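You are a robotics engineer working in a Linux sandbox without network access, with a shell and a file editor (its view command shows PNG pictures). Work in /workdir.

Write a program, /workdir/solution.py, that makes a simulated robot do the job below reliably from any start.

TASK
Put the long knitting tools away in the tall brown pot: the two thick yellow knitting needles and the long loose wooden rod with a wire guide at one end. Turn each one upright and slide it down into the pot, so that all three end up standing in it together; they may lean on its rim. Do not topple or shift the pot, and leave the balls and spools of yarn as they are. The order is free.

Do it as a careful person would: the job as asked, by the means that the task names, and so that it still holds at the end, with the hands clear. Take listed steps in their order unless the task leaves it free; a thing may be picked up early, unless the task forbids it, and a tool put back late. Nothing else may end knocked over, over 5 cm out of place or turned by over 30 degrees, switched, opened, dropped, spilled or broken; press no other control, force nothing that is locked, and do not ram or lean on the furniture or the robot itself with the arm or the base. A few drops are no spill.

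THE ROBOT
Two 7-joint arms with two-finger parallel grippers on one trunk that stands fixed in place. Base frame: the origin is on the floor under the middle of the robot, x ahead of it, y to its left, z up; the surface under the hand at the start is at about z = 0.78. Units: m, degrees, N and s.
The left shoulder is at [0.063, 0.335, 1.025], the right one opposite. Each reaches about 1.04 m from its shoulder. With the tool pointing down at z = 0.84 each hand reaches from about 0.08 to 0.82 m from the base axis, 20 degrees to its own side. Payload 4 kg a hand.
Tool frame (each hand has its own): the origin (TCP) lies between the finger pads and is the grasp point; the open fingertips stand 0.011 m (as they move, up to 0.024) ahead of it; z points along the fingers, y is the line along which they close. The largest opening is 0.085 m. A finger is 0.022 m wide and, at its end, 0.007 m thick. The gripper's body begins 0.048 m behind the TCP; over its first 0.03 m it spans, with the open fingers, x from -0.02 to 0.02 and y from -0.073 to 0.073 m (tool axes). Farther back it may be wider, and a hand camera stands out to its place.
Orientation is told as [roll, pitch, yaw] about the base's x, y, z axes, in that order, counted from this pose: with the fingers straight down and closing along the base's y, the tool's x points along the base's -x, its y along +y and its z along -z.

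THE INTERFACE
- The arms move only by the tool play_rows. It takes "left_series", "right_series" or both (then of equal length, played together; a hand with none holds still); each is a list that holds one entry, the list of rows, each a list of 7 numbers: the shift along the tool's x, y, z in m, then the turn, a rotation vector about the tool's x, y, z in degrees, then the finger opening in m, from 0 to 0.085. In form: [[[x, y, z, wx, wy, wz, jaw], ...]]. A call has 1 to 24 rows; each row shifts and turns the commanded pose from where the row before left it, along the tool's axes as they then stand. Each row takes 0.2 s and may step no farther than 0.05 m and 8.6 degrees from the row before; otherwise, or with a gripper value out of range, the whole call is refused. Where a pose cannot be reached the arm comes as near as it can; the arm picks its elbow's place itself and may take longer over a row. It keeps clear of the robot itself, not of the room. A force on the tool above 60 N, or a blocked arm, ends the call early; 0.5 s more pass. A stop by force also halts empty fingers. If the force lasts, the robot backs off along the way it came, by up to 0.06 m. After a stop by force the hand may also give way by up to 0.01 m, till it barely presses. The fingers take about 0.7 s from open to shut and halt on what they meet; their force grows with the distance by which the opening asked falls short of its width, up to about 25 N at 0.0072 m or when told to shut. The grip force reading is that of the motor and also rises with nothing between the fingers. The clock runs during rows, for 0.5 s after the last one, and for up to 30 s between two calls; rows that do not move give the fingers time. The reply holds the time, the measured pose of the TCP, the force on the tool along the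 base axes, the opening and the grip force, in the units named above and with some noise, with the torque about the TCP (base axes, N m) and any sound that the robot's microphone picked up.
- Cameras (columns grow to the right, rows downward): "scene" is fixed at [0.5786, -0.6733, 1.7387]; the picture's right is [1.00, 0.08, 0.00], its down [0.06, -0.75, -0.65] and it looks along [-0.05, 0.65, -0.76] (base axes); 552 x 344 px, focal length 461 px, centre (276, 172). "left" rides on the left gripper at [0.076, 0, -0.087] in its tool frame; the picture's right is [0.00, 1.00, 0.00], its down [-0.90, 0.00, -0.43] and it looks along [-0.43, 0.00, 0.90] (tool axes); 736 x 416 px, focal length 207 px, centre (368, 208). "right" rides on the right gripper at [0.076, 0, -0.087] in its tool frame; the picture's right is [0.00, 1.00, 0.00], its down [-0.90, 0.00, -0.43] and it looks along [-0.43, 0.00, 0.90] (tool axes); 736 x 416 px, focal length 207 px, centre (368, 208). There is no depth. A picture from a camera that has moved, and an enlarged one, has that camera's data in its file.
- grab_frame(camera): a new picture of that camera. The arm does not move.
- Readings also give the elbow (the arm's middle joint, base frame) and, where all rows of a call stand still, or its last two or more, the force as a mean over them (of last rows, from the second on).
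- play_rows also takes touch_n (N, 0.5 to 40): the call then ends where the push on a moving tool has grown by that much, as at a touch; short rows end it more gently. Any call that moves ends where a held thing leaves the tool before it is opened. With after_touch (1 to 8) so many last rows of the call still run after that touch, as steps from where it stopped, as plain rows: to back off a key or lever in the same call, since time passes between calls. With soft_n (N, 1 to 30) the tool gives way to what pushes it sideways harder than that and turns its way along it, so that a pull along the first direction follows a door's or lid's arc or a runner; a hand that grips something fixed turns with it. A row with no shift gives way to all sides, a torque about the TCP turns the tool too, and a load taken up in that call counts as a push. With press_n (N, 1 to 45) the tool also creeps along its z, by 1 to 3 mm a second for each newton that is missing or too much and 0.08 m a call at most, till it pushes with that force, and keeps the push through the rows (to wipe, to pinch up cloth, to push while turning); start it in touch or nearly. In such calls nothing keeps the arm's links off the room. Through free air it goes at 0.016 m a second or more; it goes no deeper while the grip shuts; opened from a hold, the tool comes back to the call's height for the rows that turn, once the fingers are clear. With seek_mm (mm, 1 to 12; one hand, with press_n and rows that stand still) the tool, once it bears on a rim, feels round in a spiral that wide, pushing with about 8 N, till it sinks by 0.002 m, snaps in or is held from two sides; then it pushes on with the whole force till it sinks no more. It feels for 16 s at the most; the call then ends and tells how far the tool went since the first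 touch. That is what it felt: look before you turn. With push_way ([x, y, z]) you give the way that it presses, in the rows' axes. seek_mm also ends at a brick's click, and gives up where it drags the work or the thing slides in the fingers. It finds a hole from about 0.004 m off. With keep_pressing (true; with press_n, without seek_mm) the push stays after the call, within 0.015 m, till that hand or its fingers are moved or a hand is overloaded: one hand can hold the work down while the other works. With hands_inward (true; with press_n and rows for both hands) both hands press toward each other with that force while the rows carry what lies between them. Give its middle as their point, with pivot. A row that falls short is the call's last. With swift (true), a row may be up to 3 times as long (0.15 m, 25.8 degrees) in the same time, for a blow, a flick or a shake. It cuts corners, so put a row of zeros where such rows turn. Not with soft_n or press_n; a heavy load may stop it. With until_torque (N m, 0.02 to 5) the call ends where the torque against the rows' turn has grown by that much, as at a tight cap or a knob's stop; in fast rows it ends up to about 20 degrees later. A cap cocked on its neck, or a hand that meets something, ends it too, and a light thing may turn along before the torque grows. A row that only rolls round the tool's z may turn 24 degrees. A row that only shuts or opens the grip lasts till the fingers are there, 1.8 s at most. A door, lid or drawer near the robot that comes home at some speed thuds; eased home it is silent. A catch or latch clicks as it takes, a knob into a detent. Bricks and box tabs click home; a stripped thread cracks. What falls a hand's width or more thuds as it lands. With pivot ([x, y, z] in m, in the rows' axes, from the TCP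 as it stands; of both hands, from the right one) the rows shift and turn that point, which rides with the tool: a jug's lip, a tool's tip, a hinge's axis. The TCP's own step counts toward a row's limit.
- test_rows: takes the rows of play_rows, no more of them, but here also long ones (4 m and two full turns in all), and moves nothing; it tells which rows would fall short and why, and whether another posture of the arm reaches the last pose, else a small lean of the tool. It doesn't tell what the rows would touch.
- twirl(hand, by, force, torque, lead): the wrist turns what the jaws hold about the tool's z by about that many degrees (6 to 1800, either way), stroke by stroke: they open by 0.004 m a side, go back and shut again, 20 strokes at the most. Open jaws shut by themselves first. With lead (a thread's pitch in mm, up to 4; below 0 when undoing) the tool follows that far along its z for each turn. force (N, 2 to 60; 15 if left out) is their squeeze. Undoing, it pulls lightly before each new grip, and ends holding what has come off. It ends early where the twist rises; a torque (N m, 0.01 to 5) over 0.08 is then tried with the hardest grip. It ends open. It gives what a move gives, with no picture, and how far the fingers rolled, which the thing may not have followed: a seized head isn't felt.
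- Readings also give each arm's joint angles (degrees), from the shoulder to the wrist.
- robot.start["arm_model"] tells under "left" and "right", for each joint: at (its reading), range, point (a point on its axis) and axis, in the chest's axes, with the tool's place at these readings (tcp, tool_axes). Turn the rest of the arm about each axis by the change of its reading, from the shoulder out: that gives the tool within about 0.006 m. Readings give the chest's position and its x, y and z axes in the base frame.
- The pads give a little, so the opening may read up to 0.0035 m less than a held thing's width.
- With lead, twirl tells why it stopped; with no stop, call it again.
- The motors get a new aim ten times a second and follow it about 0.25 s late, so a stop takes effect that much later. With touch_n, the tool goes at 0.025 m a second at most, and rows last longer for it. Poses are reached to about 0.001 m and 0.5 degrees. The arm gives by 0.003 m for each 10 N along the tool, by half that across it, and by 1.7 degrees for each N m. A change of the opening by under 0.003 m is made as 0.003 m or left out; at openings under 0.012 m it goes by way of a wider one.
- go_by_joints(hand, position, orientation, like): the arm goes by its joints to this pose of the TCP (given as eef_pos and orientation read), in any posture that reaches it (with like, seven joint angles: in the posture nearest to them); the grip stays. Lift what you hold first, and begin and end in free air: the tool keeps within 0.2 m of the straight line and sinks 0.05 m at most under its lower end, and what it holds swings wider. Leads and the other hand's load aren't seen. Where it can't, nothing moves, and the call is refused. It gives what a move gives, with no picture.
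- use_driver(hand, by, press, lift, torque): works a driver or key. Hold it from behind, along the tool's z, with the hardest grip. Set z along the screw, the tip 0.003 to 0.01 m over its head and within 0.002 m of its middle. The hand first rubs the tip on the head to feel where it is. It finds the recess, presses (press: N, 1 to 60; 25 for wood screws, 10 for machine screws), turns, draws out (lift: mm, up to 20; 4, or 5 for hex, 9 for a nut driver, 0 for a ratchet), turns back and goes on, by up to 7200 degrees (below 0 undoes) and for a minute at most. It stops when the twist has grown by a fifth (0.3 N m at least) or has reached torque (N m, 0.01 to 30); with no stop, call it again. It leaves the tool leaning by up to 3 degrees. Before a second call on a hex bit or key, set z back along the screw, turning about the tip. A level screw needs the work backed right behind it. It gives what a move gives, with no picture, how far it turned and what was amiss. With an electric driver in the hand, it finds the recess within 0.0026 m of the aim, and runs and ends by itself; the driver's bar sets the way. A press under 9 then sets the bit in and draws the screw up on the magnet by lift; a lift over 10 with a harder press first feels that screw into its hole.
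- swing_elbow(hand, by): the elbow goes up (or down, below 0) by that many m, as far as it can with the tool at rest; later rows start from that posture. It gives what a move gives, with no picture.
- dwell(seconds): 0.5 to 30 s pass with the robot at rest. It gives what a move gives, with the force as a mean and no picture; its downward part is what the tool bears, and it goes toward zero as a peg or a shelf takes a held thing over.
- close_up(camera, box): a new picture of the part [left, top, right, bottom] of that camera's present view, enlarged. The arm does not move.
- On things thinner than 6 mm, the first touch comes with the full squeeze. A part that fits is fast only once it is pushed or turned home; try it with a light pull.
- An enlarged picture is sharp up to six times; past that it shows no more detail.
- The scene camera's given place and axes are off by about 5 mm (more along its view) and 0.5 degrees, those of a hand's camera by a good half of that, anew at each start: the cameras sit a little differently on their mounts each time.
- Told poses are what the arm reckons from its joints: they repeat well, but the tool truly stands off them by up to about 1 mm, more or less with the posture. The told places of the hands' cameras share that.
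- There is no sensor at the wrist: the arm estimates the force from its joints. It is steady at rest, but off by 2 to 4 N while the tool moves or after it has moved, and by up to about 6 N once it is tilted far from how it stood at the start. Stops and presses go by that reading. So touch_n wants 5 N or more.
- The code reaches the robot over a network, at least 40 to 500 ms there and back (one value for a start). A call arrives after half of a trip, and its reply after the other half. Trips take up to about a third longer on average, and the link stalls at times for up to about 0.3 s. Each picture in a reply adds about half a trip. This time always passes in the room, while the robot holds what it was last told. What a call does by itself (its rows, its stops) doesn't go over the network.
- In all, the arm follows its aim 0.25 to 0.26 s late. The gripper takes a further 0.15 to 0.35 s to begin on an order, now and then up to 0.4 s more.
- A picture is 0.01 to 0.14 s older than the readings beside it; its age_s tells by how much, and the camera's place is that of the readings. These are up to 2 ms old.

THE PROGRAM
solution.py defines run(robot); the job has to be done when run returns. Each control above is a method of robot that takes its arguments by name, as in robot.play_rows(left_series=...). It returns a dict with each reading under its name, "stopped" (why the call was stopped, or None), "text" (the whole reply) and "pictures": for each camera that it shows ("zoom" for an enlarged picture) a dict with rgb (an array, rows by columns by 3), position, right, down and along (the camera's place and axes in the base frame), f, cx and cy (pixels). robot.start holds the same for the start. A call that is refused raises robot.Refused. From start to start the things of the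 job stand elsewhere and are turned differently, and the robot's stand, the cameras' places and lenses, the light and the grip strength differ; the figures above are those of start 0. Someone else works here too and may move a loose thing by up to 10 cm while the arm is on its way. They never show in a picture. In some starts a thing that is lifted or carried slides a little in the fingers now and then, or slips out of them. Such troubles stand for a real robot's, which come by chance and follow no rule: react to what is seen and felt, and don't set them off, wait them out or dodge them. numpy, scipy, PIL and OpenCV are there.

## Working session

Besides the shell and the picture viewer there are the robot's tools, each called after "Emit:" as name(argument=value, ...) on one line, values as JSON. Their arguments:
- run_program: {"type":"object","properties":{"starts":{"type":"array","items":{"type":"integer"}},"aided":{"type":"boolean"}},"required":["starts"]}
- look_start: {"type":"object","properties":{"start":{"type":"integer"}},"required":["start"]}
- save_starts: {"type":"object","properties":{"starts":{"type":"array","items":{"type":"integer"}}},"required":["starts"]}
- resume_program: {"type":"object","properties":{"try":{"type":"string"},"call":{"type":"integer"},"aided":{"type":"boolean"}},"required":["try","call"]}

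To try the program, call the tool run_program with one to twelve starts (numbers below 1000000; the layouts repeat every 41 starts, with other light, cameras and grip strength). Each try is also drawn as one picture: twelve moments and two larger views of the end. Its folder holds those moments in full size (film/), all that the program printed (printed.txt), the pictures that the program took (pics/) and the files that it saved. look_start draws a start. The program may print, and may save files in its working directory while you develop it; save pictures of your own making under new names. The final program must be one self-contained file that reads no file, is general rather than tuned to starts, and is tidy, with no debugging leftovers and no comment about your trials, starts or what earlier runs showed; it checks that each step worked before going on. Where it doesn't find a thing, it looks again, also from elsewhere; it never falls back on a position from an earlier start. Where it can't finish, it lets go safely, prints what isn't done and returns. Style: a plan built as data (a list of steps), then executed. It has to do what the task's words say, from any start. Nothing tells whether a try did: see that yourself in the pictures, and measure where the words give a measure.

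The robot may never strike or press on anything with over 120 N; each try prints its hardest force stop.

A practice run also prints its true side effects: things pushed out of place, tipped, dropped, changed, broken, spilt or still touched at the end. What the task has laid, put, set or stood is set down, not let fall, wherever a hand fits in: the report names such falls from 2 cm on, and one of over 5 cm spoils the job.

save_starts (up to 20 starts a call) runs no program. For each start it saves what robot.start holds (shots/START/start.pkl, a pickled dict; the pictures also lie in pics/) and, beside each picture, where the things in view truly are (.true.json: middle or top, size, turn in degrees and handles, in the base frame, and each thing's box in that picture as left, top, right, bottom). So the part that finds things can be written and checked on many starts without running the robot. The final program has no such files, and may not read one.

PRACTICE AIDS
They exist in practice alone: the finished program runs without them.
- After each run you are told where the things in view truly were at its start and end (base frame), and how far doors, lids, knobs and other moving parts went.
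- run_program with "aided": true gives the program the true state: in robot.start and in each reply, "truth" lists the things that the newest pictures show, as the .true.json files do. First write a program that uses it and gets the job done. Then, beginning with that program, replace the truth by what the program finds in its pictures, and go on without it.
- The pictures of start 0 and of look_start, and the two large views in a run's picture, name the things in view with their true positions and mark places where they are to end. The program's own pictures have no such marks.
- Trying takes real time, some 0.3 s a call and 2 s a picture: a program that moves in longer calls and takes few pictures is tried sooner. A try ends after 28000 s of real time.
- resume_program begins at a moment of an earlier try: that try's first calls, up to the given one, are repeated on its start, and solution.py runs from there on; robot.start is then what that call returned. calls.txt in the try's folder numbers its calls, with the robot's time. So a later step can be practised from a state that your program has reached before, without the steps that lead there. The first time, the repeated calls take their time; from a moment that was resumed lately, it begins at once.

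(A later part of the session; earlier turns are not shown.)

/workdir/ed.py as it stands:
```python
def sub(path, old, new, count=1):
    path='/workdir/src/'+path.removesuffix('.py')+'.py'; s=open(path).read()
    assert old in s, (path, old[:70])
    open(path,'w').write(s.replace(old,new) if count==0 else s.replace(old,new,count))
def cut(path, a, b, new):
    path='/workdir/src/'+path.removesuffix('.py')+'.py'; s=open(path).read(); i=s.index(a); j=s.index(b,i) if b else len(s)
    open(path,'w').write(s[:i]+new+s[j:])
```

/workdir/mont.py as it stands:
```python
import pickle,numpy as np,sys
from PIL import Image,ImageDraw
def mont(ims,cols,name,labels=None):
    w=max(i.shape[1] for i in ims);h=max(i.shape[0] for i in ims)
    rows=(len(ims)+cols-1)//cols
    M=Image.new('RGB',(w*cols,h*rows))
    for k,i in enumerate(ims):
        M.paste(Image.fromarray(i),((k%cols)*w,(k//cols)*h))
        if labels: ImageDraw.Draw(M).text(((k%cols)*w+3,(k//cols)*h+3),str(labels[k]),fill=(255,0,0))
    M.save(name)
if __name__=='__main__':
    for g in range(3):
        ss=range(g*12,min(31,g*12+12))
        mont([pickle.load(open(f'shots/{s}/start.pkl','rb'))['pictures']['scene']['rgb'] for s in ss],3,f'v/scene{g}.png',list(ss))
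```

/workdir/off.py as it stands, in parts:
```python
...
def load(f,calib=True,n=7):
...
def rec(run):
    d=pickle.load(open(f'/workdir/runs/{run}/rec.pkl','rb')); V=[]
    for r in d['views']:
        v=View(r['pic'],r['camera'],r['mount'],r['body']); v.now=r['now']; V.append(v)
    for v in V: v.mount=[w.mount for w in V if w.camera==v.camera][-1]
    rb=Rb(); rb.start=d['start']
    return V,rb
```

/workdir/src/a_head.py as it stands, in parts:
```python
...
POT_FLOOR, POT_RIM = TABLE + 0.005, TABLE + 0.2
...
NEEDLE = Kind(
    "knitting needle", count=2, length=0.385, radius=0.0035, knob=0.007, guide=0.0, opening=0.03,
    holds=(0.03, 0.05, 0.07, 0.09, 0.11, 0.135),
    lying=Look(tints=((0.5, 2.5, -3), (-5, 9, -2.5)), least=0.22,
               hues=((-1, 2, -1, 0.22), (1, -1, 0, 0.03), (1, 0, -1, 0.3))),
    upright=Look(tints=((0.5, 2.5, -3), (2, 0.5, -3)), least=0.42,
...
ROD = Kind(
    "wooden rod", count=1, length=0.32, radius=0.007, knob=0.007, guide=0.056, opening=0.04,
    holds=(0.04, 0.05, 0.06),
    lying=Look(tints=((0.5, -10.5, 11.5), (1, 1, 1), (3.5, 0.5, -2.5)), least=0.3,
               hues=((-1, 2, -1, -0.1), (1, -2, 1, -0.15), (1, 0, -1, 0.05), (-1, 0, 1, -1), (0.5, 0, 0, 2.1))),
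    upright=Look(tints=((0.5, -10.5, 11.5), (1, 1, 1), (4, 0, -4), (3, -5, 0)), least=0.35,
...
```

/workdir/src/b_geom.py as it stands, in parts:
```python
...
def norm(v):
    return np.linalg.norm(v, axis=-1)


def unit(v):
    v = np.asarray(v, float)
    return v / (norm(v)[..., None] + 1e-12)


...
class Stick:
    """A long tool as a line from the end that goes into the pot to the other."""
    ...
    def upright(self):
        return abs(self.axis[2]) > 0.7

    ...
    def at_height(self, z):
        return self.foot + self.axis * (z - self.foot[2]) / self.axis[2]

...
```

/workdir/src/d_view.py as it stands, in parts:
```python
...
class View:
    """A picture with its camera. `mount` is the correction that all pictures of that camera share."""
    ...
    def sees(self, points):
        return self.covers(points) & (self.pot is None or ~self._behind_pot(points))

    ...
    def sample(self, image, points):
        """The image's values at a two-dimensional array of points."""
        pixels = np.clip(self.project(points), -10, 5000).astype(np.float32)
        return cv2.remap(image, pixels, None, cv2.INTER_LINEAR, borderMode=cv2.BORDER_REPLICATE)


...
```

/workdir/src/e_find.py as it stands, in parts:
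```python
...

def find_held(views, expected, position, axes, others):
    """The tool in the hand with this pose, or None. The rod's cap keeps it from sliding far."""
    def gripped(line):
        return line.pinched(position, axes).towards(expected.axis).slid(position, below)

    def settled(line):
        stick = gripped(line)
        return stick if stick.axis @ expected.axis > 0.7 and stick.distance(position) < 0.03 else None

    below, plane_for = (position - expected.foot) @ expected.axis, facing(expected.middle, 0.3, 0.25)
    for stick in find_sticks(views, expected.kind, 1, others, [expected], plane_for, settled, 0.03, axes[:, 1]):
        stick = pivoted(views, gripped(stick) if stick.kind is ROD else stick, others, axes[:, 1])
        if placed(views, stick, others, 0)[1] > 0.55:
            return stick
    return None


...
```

Emit:
run_program(starts=[310,292,123,329,331,334,338,339,341,347,349,352])

```text
start 310: the program ran to its end; ended at 403 s after 210 calls; force stops 0; side effects: none; picture: runs/026_start310/film.png
truly, at the start (base frame, m): thick knitting needle middle [0.864, 0.018, 0.862], turned 137.0 degrees; needle pot middle [0.44, -0.16, 0.88], turned -90.0 degrees; thick knitting needle middle [0.837, -0.003, 0.844], turned -48.0 degrees; thread-guide mast middle [0.326, 0.084, 0.785], turned -65.0 degrees
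truly, at the end (base frame, m): thick knitting needle middle [0.473, -0.171, 0.978], turned -111.0 degrees; needle pot middle [0.44, -0.16, 0.88], turned -90.0 degrees; thick knitting needle middle [0.448, -0.193, 0.975], turned 59.0 degrees; thread-guide mast middle [0.415, -0.139, 0.942], turned 10.0 degrees
truly, parts that move: kitchen scale tare button slides from 0 (shut) to 2 (open) mm: -0 at the start, -0 to -0 on the way, -0 at the end; lever of the button press turns from 0 (shut) to 62 (open) degrees: -0 at the start, -0 to -0 on the way, -0 at the end
All three tools stand in the pot.

start 292: the program ran to its end; ended at 373 s after 196 calls; force stops 0; side effects: none; picture: runs/026_start292/film.png
truly, at the start (base frame, m): thick knitting needle middle [0.864, 0.018, 0.862], turned 137.0 degrees; needle pot middle [0.44, -0.16, 0.88], turned -90.0 degrees; thick knitting needle middle [0.837, -0.003, 0.844], turned -48.0 degrees; thread-guide mast middle [0.326, 0.084, 0.785], turned -65.0 degrees; ball of ladder ribbon middle [0.613, 0.104, 0.833], turned 75.0 degrees
truly, at the end (base frame, m): thick knitting needle middle [0.472, -0.175, 0.979], turned -53.0 degrees; needle pot middle [0.44, -0.16, 0.88], turned -90.0 degrees; thick knitting needle middle [0.453, -0.191, 0.974], turned 62.0 degrees; thread-guide mast middle [0.412, -0.15, 0.938], turned -10.0 degrees; lever of the button press middle [0.543, 0.732, 1.087], turned to -0.0 degrees (shut 0.0, open 62.0)
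truly, parts that move: kitchen scale tare button slides from 0 (shut) to 2 (open) mm: -0 at the start, -0 to -0 on the way, -0 at the end; lever of the button press turns from 0 (shut) to 62 (open) degrees: -0 at the start, -0 to -0 on the way, -0 at the end
All three tools stand in the pot.

start 123: the program ran to its end; ended at 386 s after 192 calls; force stops 0; side effects: none; picture: runs/026_start123/film.png
truly, at the start (base frame, m): thick knitting needle middle [0.864, 0.018, 0.862], turned 137.0 degrees; needle pot middle [0.44, -0.16, 0.88], turned -90.0 degrees; thick knitting needle middle [0.837, -0.003, 0.844], turned -48.0 degrees; thread-guide mast middle [0.326, 0.084, 0.785], turned -65.0 degrees; ball of ladder ribbon middle [0.613, 0.104, 0.833], turned 75.0 degrees
truly, at the end (base frame, m): thick knitting needle middle [0.475, -0.168, 0.979], turned -112.0 degrees; needle pot middle [0.44, -0.16, 0.88], turned -90.0 degrees; thick knitting needle middle [0.405, -0.159, 0.978], turned 177.0 degrees; thread-guide mast middle [0.436, -0.142, 0.938], turned -5.0 degrees; lever of the button press middle [0.543, 0.732, 1.087], turned to -0.0 degrees (shut 0.0, open 62.0)
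truly, parts that move: kitchen scale tare button slides from 0 (shut) to 2 (open) mm: -0 at the start, -0 to -0 on the way, -0 at the end; lever of the button press turns from 0 (shut) to 62 (open) degrees: -0 at the start, -0 to -0 on the way, -0 at the end
All three tools stand in the pot.

start 329: the program ran to its end; ended at 347 s after 195 calls; force stops 0; side effects: none; picture: runs/026_start329/film.png
truly, at the start (base frame, m): thick knitting needle middle [0.914, 0.018, 0.862], turned 137.0 degrees; needle pot middle [0.49, -0.16, 0.88], turned -90.0 degrees; thick knitting needle middle [0.887, -0.003, 0.844], turned -48.0 degrees; thread-guide mast middle [0.376, 0.084, 0.785], turned -65.0 degrees
truly, at the end (base frame, m): thick knitting needle middle [0.525, -0.167, 0.979], turned -129.0 degrees; needle pot middle [0.49, -0.16, 0.88], turned -90.0 degrees; thick knitting needle middle [0.456, -0.169, 0.977], turned 93.0 degrees; thread-guide mast middle [0.478, -0.142, 0.94], turned 14.0 degrees; lever of the button press middle [0.593, 0.732, 1.087], turned to -0.0 degrees (shut 0.0, open 62.0)
truly, parts that move: kitchen scale tare button slides from 0 (shut) to 2 (open) mm: -0 at the start, -0 to -0 on the way, -0 at the end; lever of the button press turns from 0 (shut) to 62 (open) degrees: -0 at the start, -0 to -0 on the way, -0 at the end
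All three tools stand in the pot.

start 331: the program ran to its end; ended at 348 s after 196 calls; force stops 0; side effects: none; picture: runs/026_start331/film.png
truly, at the start (base frame, m): thick knitting needle middle [0.864, 0.018, 0.862], turned 137.0 degrees; needle pot middle [0.44, -0.16, 0.88], turned -90.0 degrees; thick knitting needle middle [0.837, -0.003, 0.844], turned -48.0 degrees; thread-guide mast middle [0.326, 0.084, 0.785], turned -65.0 degrees; ball of ladder ribbon middle [0.613, 0.104, 0.833], turned 75.0 degrees
truly, at the end (base frame, m): thick knitting needle middle [0.472, -0.174, 0.979], turned -112.0 degrees; needle pot middle [0.44, -0.16, 0.88], turned -90.0 degrees; thick knitting needle middle [0.454, -0.191, 0.974], turned 61.0 degrees; thread-guide mast middle [0.414, -0.156, 0.936], turned 2.0 degrees; lever of the button press middle [0.543, 0.732, 1.087], turned to -0.0 degrees (shut 0.0, open 62.0)
truly, parts that move: kitchen scale tare button slides from 0 (shut) to 2 (open) mm: -0 at the start, -0 to -0 on the way, -0 at the end; lever of the button press turns from 0 (shut) to 62 (open) degrees: -0 at the start, -0 to -0 on the way, -0 at the end
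All three tools stand in the pot.

start 334: the program ran to its end; ended at 375 s after 199 calls; force stops 0; side effects: none; picture: runs/026_start334/film.png
truly, at the start (base frame, m): thick knitting needle middle [0.864, 0.018, 0.862], turned 137.0 degrees; needle pot middle [0.44, -0.16, 0.88], turned -90.0 degrees; thick knitting needle middle [0.837, -0.003, 0.844], turned -48.0 degrees; thread-guide mast middle [0.326, 0.084, 0.785], turned -65.0 degrees; ball of ladder ribbon middle [0.613, 0.104, 0.833], turned 75.0 degrees
truly, at the end (base frame, m): thick knitting needle middle [0.474, -0.171, 0.979], turned -113.0 degrees; needle pot middle [0.44, -0.16, 0.88], turned -90.0 degrees; thick knitting needle middle [0.466, -0.167, 0.983], turned 66.0 degrees; thread-guide mast middle [0.431, -0.143, 0.942], turned 54.0 degrees; lever of the button press middle [0.543, 0.732, 1.087], turned to -0.0 degrees (shut 0.0, open 62.0)
truly, parts that move: kitchen scale tare button slides from 0 (shut) to 2 (open) mm: -0 at the start, -0 to -0 on the way, -0 at the end; lever of the button press turns from 0 (shut) to 62 (open) degrees: -0 at the start, -0 to -0 on the way, -0 at the end
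All three tools stand in the pot.

start 338: the program ran to its end; ended at 367 s after 191 calls; force stops 0; side effects: none; picture: runs/026_start338/film.png
truly, at the start (base frame, m): thick knitting needle middle [0.914, -0.082, 0.862], turned 137.0 degrees; needle pot middle [0.49, -0.26, 0.88], turned -90.0 degrees; thick knitting needle middle [0.887, -0.103, 0.844], turned -48.0 degrees; thread-guide mast middle [0.376, -0.016, 0.785], turned -65.0 degrees
truly, at the end (base frame, m): thick knitting needle middle [0.525, -0.264, 0.979], turned -140.0 degrees; needle pot middle [0.49, -0.26, 0.88], turned -90.0 degrees; thick knitting needle middle [0.492, -0.294, 0.975], turned 63.0 degrees; thread-guide mast middle [0.464, -0.256, 0.939], turned 55.0 degrees
truly, parts that move: row key of the counter slides from 0 (shut) to 2 (open) mm: -0 at the start, -0 to -0 on the way, -0 at the end; zero key of the counter slides from 0 (shut) to 2 (open) mm: -0 at the start, -0 to -0 on the way, -0 at the end; ram of the button press slides from 0 (shut) to 48 (open) mm: 0 at the start, 0 to 0 on the way, 0 at the end; kitchen scale tare button slides from 0 (shut) to 2 (open) mm: -0 at the start, -0 to -0 on the way, -0 at the end; lever of the button press turns from 0 (shut) to 62 (open) degrees: -0 at the start, -0 to -0 on the way, -0 at the end
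All three tools stand in the pot.

start 339: the program ran to its end; ended at 320 s after 192 calls; force stops 0; side effects: none; picture: runs/026_start339/film.png
truly, at the start (base frame, m): thick knitting needle middle [0.964, 0.118, 0.862], turned 137.0 degrees; needle pot middle [0.54, -0.06, 0.88], turned -90.0 degrees; thick knitting needle middle [0.937, 0.097, 0.844], turned -48.0 degrees; thread-guide mast middle [0.426, 0.184, 0.785], turned -65.0 degrees
truly, at the end (base frame, m): thick knitting needle middle [0.575, -0.062, 0.979], turned -111.0 degrees; needle pot middle [0.54, -0.06, 0.88], turned -90.0 degrees; thick knitting needle middle [0.542, -0.094, 0.975], turned 91.0 degrees; thread-guide mast middle [0.516, -0.056, 0.94], turned 68.0 degrees
truly, parts that move: kitchen scale tare button slides from 0 (shut) to 2 (open) mm: -0 at the start, -0 to -0 on the way, -0 at the end
All three tools stand in the pot.

start 341: the program ran to its end; ended at 382 s after 195 calls; force stops 0; side effects: none; picture: runs/026_start341/film.png
truly, at the start (base frame, m): thick knitting needle middle [0.864, 0.018, 0.862], turned 137.0 degrees; needle pot middle [0.44, -0.16, 0.88], turned -90.0 degrees; thick knitting needle middle [0.837, -0.003, 0.844], turned -48.0 degrees; thread-guide mast middle [0.326, 0.084, 0.785], turned -65.0 degrees; ball of ladder ribbon middle [0.613, 0.104, 0.833], turned 75.0 degrees
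truly, at the end (base frame, m): thick knitting needle middle [0.472, -0.176, 0.98], turned -52.0 degrees; needle pot middle [0.44, -0.16, 0.88], turned -90.0 degrees; thick knitting needle middle [0.414, -0.184, 0.978], turned 77.0 degrees; thread-guide mast middle [0.427, -0.134, 0.942], turned 2.0 degrees; lever of the button press middle [0.543, 0.732, 1.087], turned to -0.0 degrees (shut 0.0, open 62.0)
truly, parts that move: kitchen scale tare button slides from 0 (shut) to 2 (open) mm: -0 at the start, -0 to -0 on the way, -0 at the end; lever of the button press turns from 0 (shut) to 62 (open) degrees: -0 at the start, -0 to -0 on the way, -0 at the end
All three tools stand in the pot.

start 347: the program ran to its end; ended at 346 s after 191 calls; force stops 0; side effects: none; picture: runs/026_start347/film.png
truly, at the start (base frame, m): thick knitting needle middle [0.964, 0.068, 0.862], turned 137.0 degrees; needle pot middle [0.54, -0.11, 0.88], turned -90.0 degrees; thick knitting needle middle [0.937, 0.047, 0.844], turned -48.0 degrees; thread-guide mast middle [0.426, 0.134, 0.785], turned -65.0 degrees
truly, at the end (base frame, m): thick knitting needle middle [0.575, -0.118, 0.979], turned -111.0 degrees; needle pot middle [0.54, -0.11, 0.88], turned -90.0 degrees; thick knitting needle middle [0.504, -0.118, 0.981], turned 103.0 degrees; thread-guide mast middle [0.537, -0.09, 0.94], turned -3.0 degrees
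truly, parts that move: kitchen scale tare button slides from 0 (shut) to 2 (open) mm: -0 at the start, -0 to -0 on the way, -0 at the end; lever of the button press turns from 0 (shut) to 62 (open) degrees: -0 at the start, -0 to -0 on the way, -0 at the end
All three tools stand in the pot.

start 349: the program ran to its end; ended at 1225 s after 651 calls; force stops 0; side effects: none; picture: runs/026_start349/film.png
truly, at the start (base frame, m): thick knitting needle middle [0.864, 0.018, 0.862], turned 137.0 degrees; needle pot middle [0.44, -0.16, 0.88], turned -90.0 degrees; thick knitting needle middle [0.837, -0.003, 0.844], turned -48.0 degrees; thread-guide mast middle [0.326, 0.084, 0.785], turned -65.0 degrees; ball of ladder ribbon middle [0.613, 0.104, 0.833], turned 75.0 degrees
truly, at the end (base frame, m): thick knitting needle middle [0.472, -0.168, 0.974], turned -113.0 degrees; needle pot middle [0.44, -0.16, 0.88], turned -90.0 degrees; thick knitting needle middle [0.474, -0.159, 0.976], turned 68.0 degrees; thread-guide mast middle [0.33, 0.075, 0.785], turned -67.0 degrees
truly, parts that move: kitchen scale tare button slides from 0 (shut) to 2 (open) mm: -0 at the start, -0 to -0 on the way, -0 at the end; lever of the button press turns from 0 (shut) to 62 (open) degrees: -0 at the start, -0 to -0 on the way, -0 at the end
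Setback: no clear way for the right arm.
Setback: no clear way for the left arm.
Setback: no clear way for the left arm.
REFUSED left [-15.3  11.5   2.4  79.3 -41.   95.   25.2] [ -4.8723  58.9688 -20.9816  79.5814 -69.5364  94.4092  41.4759]
REFUSED left [-10.0861  35.2344  -9.2908  79.4407 -55.2682  94.7046  33.3379] [ -4.8723  58.9688 -20.9816  79.5814 -69.5364  94.4092  41.4759]
REFUSED left [ -7.4792  47.1016 -15.1362  79.511  -62.4023  94.5569  37.4069] [ -4.8723  58.9688 -20.9816  79.5814 -69.5364  94.4092  41.4759]
Setback: no grasp on the wooden rod was found.
REFUSED left [ -9.583   37.6959 -13.7351  76.6322 -53.7077  94.2402  50.4976] [ -2.966   64.1919 -23.7701  67.0645 -65.1153  98.5804  33.3952]
REFUSED left [ -6.2745  50.9439 -18.7526  71.8483 -59.4115  96.4103  41.9464] [ -2.966   64.1919 -23.7701  67.0645 -65.1153  98.5804  33.3952]
Setback: no grasp on the wooden rod was found.
REFUSED left [-14.815   32.9832 -17.2789  78.6424 -53.4671  94.2062  44.8461] [ -0.63    70.5664 -28.3578  52.4849 -60.2343 103.5124  24.1921]
REFUSED left [ -7.7225  51.7748 -22.8184  65.5636 -56.8507  98.8593  34.5191] [ -0.63    70.5664 -28.3578  52.4849 -60.2343 103.5124  24.1921]
Setback: no grasp on the wooden rod was found.
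REFUSED left [-16.3644  27.1633 -10.281   89.4161 -56.9499  92.1754  32.7772] [ -5.0289  57.5265 -19.462   82.7323 -71.3998  93.8508  43.7545]
REFUSED left [-10.6966  42.3449 -14.8715  86.0742 -64.1749  93.0131  38.2659] [ -5.0289  57.5265 -19.462   82.7323 -71.3998  93.8508  43.7545]
Setback: no clear way for the left arm.
Setback: no clear way for the left arm.
Setback: no grasp on the wooden rod was found.
Setback: no clear way for the left arm.
Setback: no clear way for the left arm.
Setback: no clear way for the left arm.
Not done: a wooden rod is not in the pot.
Not sure: a knitting needle was stood in the pot, but was not seen there afterwards.

start 352: the program ran to its end; ended at 356 s after 193 calls; force stops 0; side effects: none; picture: runs/026_start352/film.png
truly, at the start (base frame, m): thick knitting needle middle [0.864, 0.018, 0.862], turned 137.0 degrees; needle pot middle [0.44, -0.16, 0.88], turned -90.0 degrees; thick knitting needle middle [0.837, -0.003, 0.844], turned -48.0 degrees; thread-guide mast middle [0.326, 0.084, 0.785], turned -65.0 degrees; ball of ladder ribbon middle [0.613, 0.104, 0.833], turned 75.0 degrees
truly, at the end (base frame, m): thick knitting needle middle [0.473, -0.173, 0.979], turned -112.0 degrees; needle pot middle [0.44, -0.16, 0.88], turned -90.0 degrees; thick knitting needle middle [0.462, -0.17, 0.983], turned 67.0 degrees; thread-guide mast middle [0.431, -0.139, 0.942], turned 24.0 degrees; lever of the button press middle [0.543, 0.732, 1.087], turned to -0.0 degrees (shut 0.0, open 62.0)
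truly, parts that move: kitchen scale tare button slides from 0 (shut) to 2 (open) mm: -0 at the start, -0 to -0 on the way, -0 at the end; lever of the button press turns from 0 (shut) to 62 (open) degrees: -0 at the start, -0 to -0 on the way, -0 at the end
All three tools stand in the pot.
```

```bash
cd /workdir; grep -v "marks\|guesses\|pot score" runs/026_start349/log.txt | cut -c1-330 | sed -n 25,95p
```

```text
[15 cpu 26] stopped right 111.2 stopped in row 14 (right hand): the force on the tool changed by as much as was asked; the commanded pose now lies on the row's line, as far along as  [-2.5, 1.0, 4.4]
[15 cpu 26] down [-0.0196  0.0046  0.7807]
[15 cpu 26] STEP let_go 111.2
[15 cpu 26] STEP confirm 119.5
[18 cpu 27] pot [ 0.4405 -0.1606  0.    ]
[19 cpu 27] standing <kni foot [ 0.419 -0.155  0.8  ] top [ 0.529 -0.183  1.166] h -14 el 73> [1, 0]
[19 cpu 27] STEP choose 126.2
[19 cpu 29] grasp right (25, 1, 0.135)  down 0.6 own 1.41 total 2.79 [ -8.05    54.2679  -7.5888  52.2497 -49.4287  70.5446  50.6389]
[19 cpu 29] STEP look_closely 126.2
[22 cpu 32] close <kni foot [ 0.685 -0.099  0.789] top [0.993 0.105 0.898] h 33 el 16>
[22 cpu 36] grasp right (25, 1, 0.135)  down 0.6 own 1.19 total 1.93 [ -8.1072  56.4726  -8.0721  53.1755 -49.9107  68.4813  53.3515]
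[22 cpu 36] STEP take 147.1
[23 cpu 36] recheck 0.88 [ 0.0002 -0.0003 -0.0003] [ 0.0009 -0.0008 -0.0008]
[23 cpu 36] left 0.0012 [ 0.0001 -0.0012 -0.0005] 0.007670430998182676
[23 cpu 36] width 0.0067
[23 cpu 36] STEP lift 166.3
[23 cpu 36] STEP carry 169.8
[23 cpu 37] STEP watch 179.3
[26 cpu 38] pot [ 0.4392 -0.1611  0.    ]
[26 cpu 38] held <kni foot [ 0.441 -0.16   1.027] top [ 0.439 -0.159  1.411] h 163 el 90> [ 0.0004 -0.0004 -0.0084] [-0.0022  0.0014 -0.0086]
[26 cpu 38] STEP lower 192.7
[26 cpu 41] grasp left (0, 1, 0.04) low down 1.0 own 2.66 total 3.78 [ 62.4996  11.6797   0.4808 112.7852   0.1238  55.5249 -87.0256]
[26 cpu 42] way in [-0.01   0.022  0.785] [-0.01   0.018  0.98 ] [0.0103 0.009  0.98  ] room 0.007408739718026003 0.005 0.02131085552792032
[27 cpu 42] pot [ 0.4392 -0.1597  0.    ]
[27 cpu 42] glance 0.87 [-0.0001  0.0001  0.    ] [ 0.0006 -0.0003 -0.    ]
[28 cpu 42] pot [ 0.4392 -0.1598  0.    ]
[28 cpu 42] glance 0.87 [ 0.0004 -0.0004  0.0065] [-0.0004  0.0002  0.0055]
[28 cpu 42] stopped right 212.7 stopped in row 13 (right hand): the force on the tool changed by as much as was asked; the commanded pose now lies on the row's line, as far along as  [-2.8, 0.4, 4.3]
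[28 cpu 42] down [-0.0085  0.0234  0.783 ]
[28 cpu 42] STEP let_go 212.7
[28 cpu 42] STEP confirm 220.9
[31 cpu 43] pot [ 0.4394 -0.1601  0.    ]
[32 cpu 43] standing <kni foot [ 0.419 -0.129  0.8  ] top [ 0.531 -0.181  1.163] h -25 el 71> <kni foot [ 0.431 -0.136  0.787] top [ 0.468 -0.165  1.17 ] h -37 el 83> [1, 0]
[32 cpu 44] SETBACK no clear way for the right arm
[34 cpu 44] tight [ 0.0728 -0.0106  0.076   0.1494  0.4409] [0.0728 0.076  0.076  0.2206 0.1257]
[36 cpu 49] pot [ 0.4435 -0.158   0.    ]
[39 cpu 53] standing <kni foot [ 0.412 -0.143  0.802] top [ 0.539 -0.184  1.162] h -18 el 70> <kni foot [ 0.435 -0.134  0.787] top [ 0.472 -0.163  1.17 ] h -37 el 83> [1, 0]
[39 cpu 53] lying <woo foot [0.479 0.145 0.792] top [0.187 0.01  0.791] h -155 el -0>
[39 cpu 53] STEP choose 289.2
[39 cpu 55] grasp left (12, -1, 0.06) low down 0.98 own 3.1 total 5.22 [ 46.201   16.5826 -35.3776 112.3058  24.8602  59.9588  60.8079]
[39 cpu 55] STEP look_closely 289.2
[42 cpu 56] close <woo foot [0.478 0.144 0.789] top [0.186 0.01  0.787] h -155 el -0>
[42 cpu 59] grasp left (12, 1, 0.06) low down 0.98 own 2.89 total 5.51 [  46.6014   16.7384  -35.5298  112.4604   25.2421   59.9461 -119.8968]
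[42 cpu 59] STEP take 317.0
[43 cpu 60] recheck 0.86 [0.0021 0.0025 0.    ] [0.0025 0.0018 0.    ]
[43 cpu 60] stopped left 337.9 stopped in row 17 (left hand): the force on the tool changed by as much as was asked; the commanded pose now lies on the row's line, as far along as t [-0.8, -0.4, 2.2]
[43 cpu 60] left -0.0007 [-0.0011 -0.0008 -0.0039] 0.014215075442746259
[43 cpu 60] width 0.0132
[43 cpu 60] STEP lift 340.4
[43 cpu 60] STEP carry 344.6
[43 cpu 60] SETBACK no clear way for the left arm
[47 cpu 61] pot [ 0.4409 -0.158   0.    ]
[50 cpu 64] standing <kni foot [ 0.407 -0.145  0.797] top [ 0.538 -0.181  1.156] h -15 el 69> <kni foot [ 0.432 -0.134  0.787] top [ 0.469 -0.163  1.17 ] h -37 el 83> [1, 0]
[50 cpu 65] lying <woo foot [0.478 0.142 0.792] top [0.185 0.01  0.79 ] h -156 el -0>
[50 cpu 65] STEP choose 405.9
[50 cpu 67] grasp left (12, -1, 0.06) low down 0.98 own 4.6 total 7.64 [ 46.4753  16.699  -35.6674 112.4357  25.1822  59.9077  60.509 ]
[50 cpu 67] STEP look_closely 405.9
[53 cpu 68] close <woo foot [0.481 0.142 0.789] top [0.188 0.011 0.788] h -156 el -0>
[53 cpu 71] grasp left (12, 1, 0.06) low down 0.98 own 4.4 total 7.16 [  67.1292   13.5195   -9.0528  113.2321   17.1714   56.863  -110.0773]
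[53 cpu 71] STEP take 426.4
[54 cpu 71] recheck 0.86 [0.0024 0.0019 0.    ] [0.0025 0.0019 0.    ]
[54 cpu 71] stopped left 450.7 stopped in row 17 (left hand): the force on the tool changed by as much as was asked; the commanded pose now lies on the row's line, as far along as t [0.6, -1.9, 1.8]
[54 cpu 71] left -0.0007 [-0.0014 -0.001  -0.004 ] 0.014067245052291816
[54 cpu 71] width 0.0132
[54 cpu 71] STEP lift 453.3
[54 cpu 71] STEP carry 457.4
[54 cpu 71] SETBACK no clear way for the left arm
[58 cpu 72] pot [ 0.4409 -0.1578  0.    ]
[61 cpu 75] standing <kni foot [ 0.41  -0.139  0.799] top [ 0.536 -0.191  1.159] h -22 el 69> <kni foot [ 0.432 -0.134  0.787] top [ 0.469 -0.162  1.17 ] h -37 el 83> [1, 0]
[61 cpu 76] lying <woo foot [0.48  0.141 0.792] top [0.187 0.01  0.791] h -156 el -0>
[61 cpu 76] STEP choose 517.4
```

View /workdir/runs/026_start349/film.png

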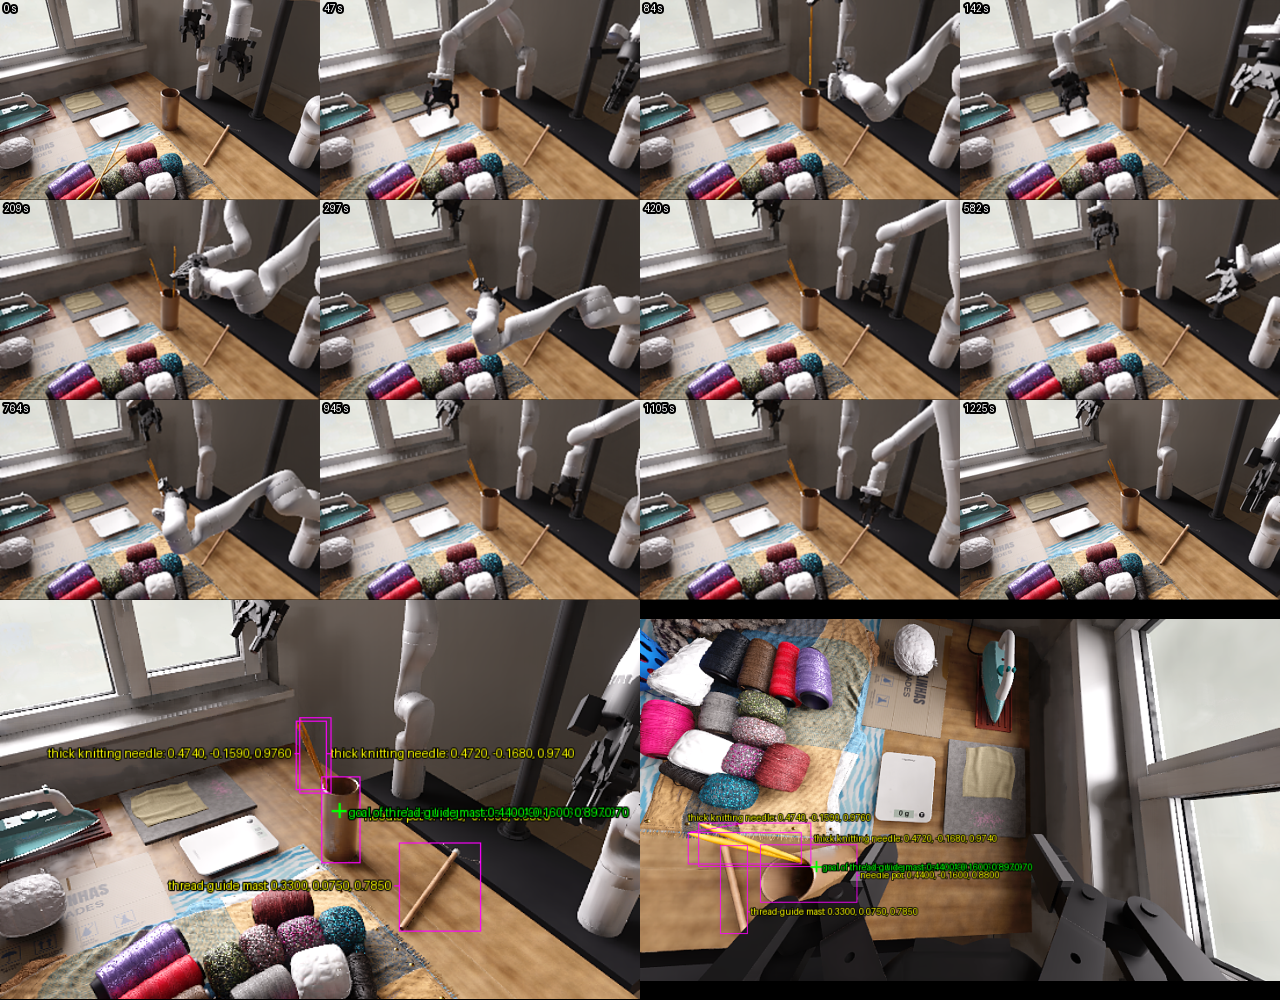

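```bash
cd /workdir && cat > t77.py <<'E'
import off,sys
from off import *
from mont import mont
V,rb=rec('026_start349')
mont([V[i].rgb for i in (28,30,31,36,38,49)],2,'v/pair.png',[28,30,31,36,38,49])
E
python3 t77.py; grep -l "standing <kni[^>]*> <kni[^>]*>.*\[1, " runs/*/log.txt
```

```text
runs/022_start142/log.txt
runs/026_start349/log.txt
```

View /workdir/v/pair.png

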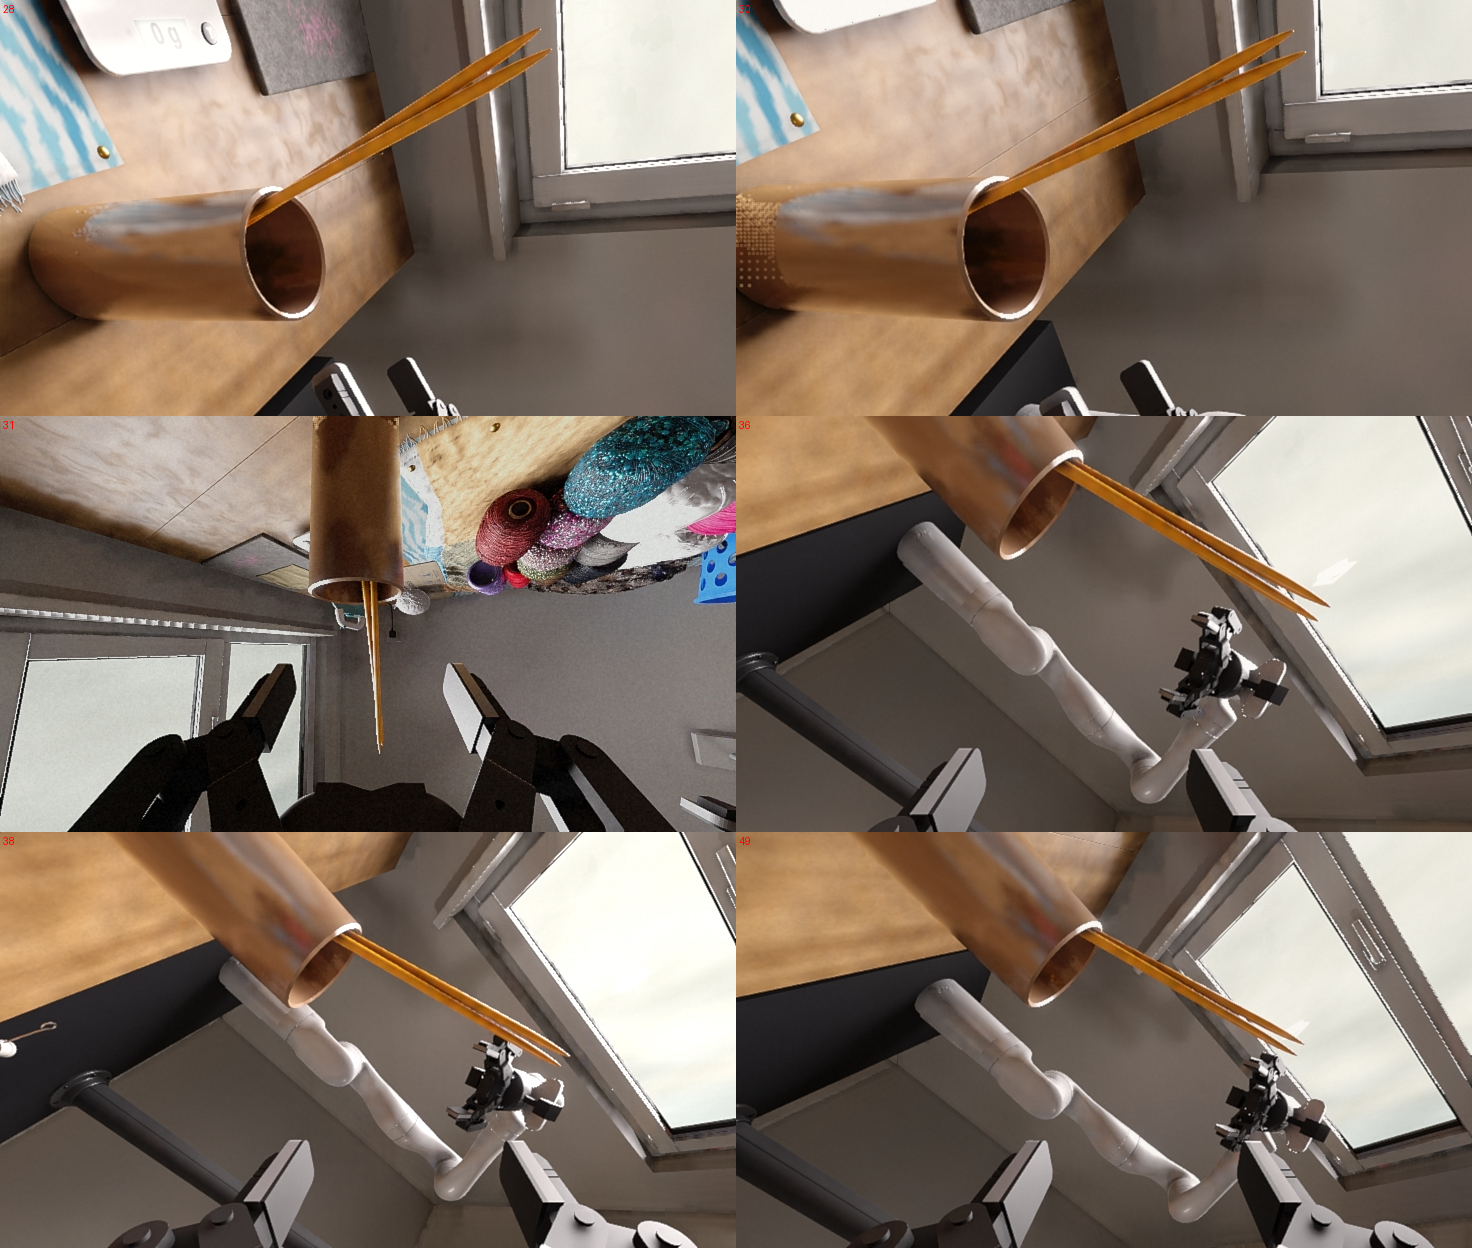

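```bash
cd /workdir && python3 - <<'E'
from ed import *
sub('e_find','def find_held(','''def breadth(views, needle):
    """How many needles wide the yellow along a standing one is, in the pictures that show it widest."""
    step, tint, widths = 0.0005, np.float32(NEEDLE.upright.tints[0]), [0.0, 0.0]
    line = np.linspace(needle.at_height(POT_RIM + 0.03), needle.top - 0.02 * needle.axis, 60)
    for view in views:
        points = line[view.sees(line) & (norm(line - view.position) < view.f * needle.kind.radius / 2)]
        if len(points) > 25:
            across = unit(np.cross(needle.axis, points - view.position))[:, None]
            yellow = view.sample(view.logs, points[:, None] + across * step * np.arange(-44, 45)[:, None]) @ tint
            beside, peak = np.maximum(yellow[:, :6].mean(1), yellow[:, -6:].mean(1)), np.percentile(yellow, 93, 1)
            counts = np.sum(yellow > (beside + peak)[:, None] / 2, 1)[peak > beside + 0.7]
            widths += [np.median(counts) * step] if len(counts) > 20 else []
    return np.mean(sorted(widths)[-2:]) / (2 * needle.kind.radius)


def find_held(''')
E
cat > t78.py <<'E'
import off,sys,re,glob
from off import *
def nums(s): return np.array([float(x) for x in s.split()])
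out=[]
for f in sorted(glob.glob('runs/02[0-6]_*/log.txt'))[int(sys.argv[1])::2]:
    run=f.split('/')[1]
    try: d=pickle.load(open(f'runs/{run}/rec.pkl','rb'))['views']
    except Exception: continue
    pot=None; k=0
    for l in open(f):
        m=re.match(r'\[(\d+) cpu \d+\] pot \[(.*)\]',l)
        if m: pot=nums(m[2])
        m=re.match(r'\[(\d+) cpu \d+\] standing (.*)',l)
        if not m: continue
        n=int(m[1]); st=[Stick(ROD if k=='woo' else NEEDLE,nums(a),nums(b)) for k,a,b in re.findall(r'<(\w+) foot \[([^\]]*)\] top \[([^\]]*)\]',m[2])]
        pair=len(st)>1 and '[1, ' in l
        if not st or (len(st)>1 and not pair) or st[0].kind is ROD or k>5: continue
        V=[View(r['pic'],r['camera'],r['mount'],r['body']) for r in d[n-4:n]]; k+=1
        for v in V: v.pot=pot
        out.append((round(float(breadth(V,st[0])),2),pair,run,n))
pickle.dump(out,open(f'br{sys.argv[1]}.pkl','wb'))
E
export OMP_NUM_THREADS=1 OPENBLAS_NUM_THREADS=1; (python3 t78.py 0 & python3 t78.py 1; wait); python3 -c "
import pickle,numpy as np
o=sorted(pickle.load(open('br0.pkl','rb'))+pickle.load(open('br1.pkl','rb')))
s=[x for x in o if not x[1]]; print(len(s),np.percentile([x[0] for x in s],[0,10,50,90,100]),s[-4:]); print([x for x in o if x[1]])"
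```

```text
90 [0.66 0.79 0.86 0.93 1.07] [(1.0, False, '020_start62', 30), (1.0, False, '020_start62', 70), (1.07, False, '020_start62', 63), (1.07, False, '020_start64', 31)]
[(0.93, True, '022_start142', 35), (1.11, True, '022_start142', 45), (1.2, True, '022_start142', 58), (1.43, True, '022_start142', 38), (1.46, True, '026_start349', 50), (1.54, True, '026_start349', 32), (1.57, True, '022_start142', 32), (1.59, True, '026_start349', 39), (1.61, True, '026_start349', 61), (1.62, True, '026_start349', 68)]
```

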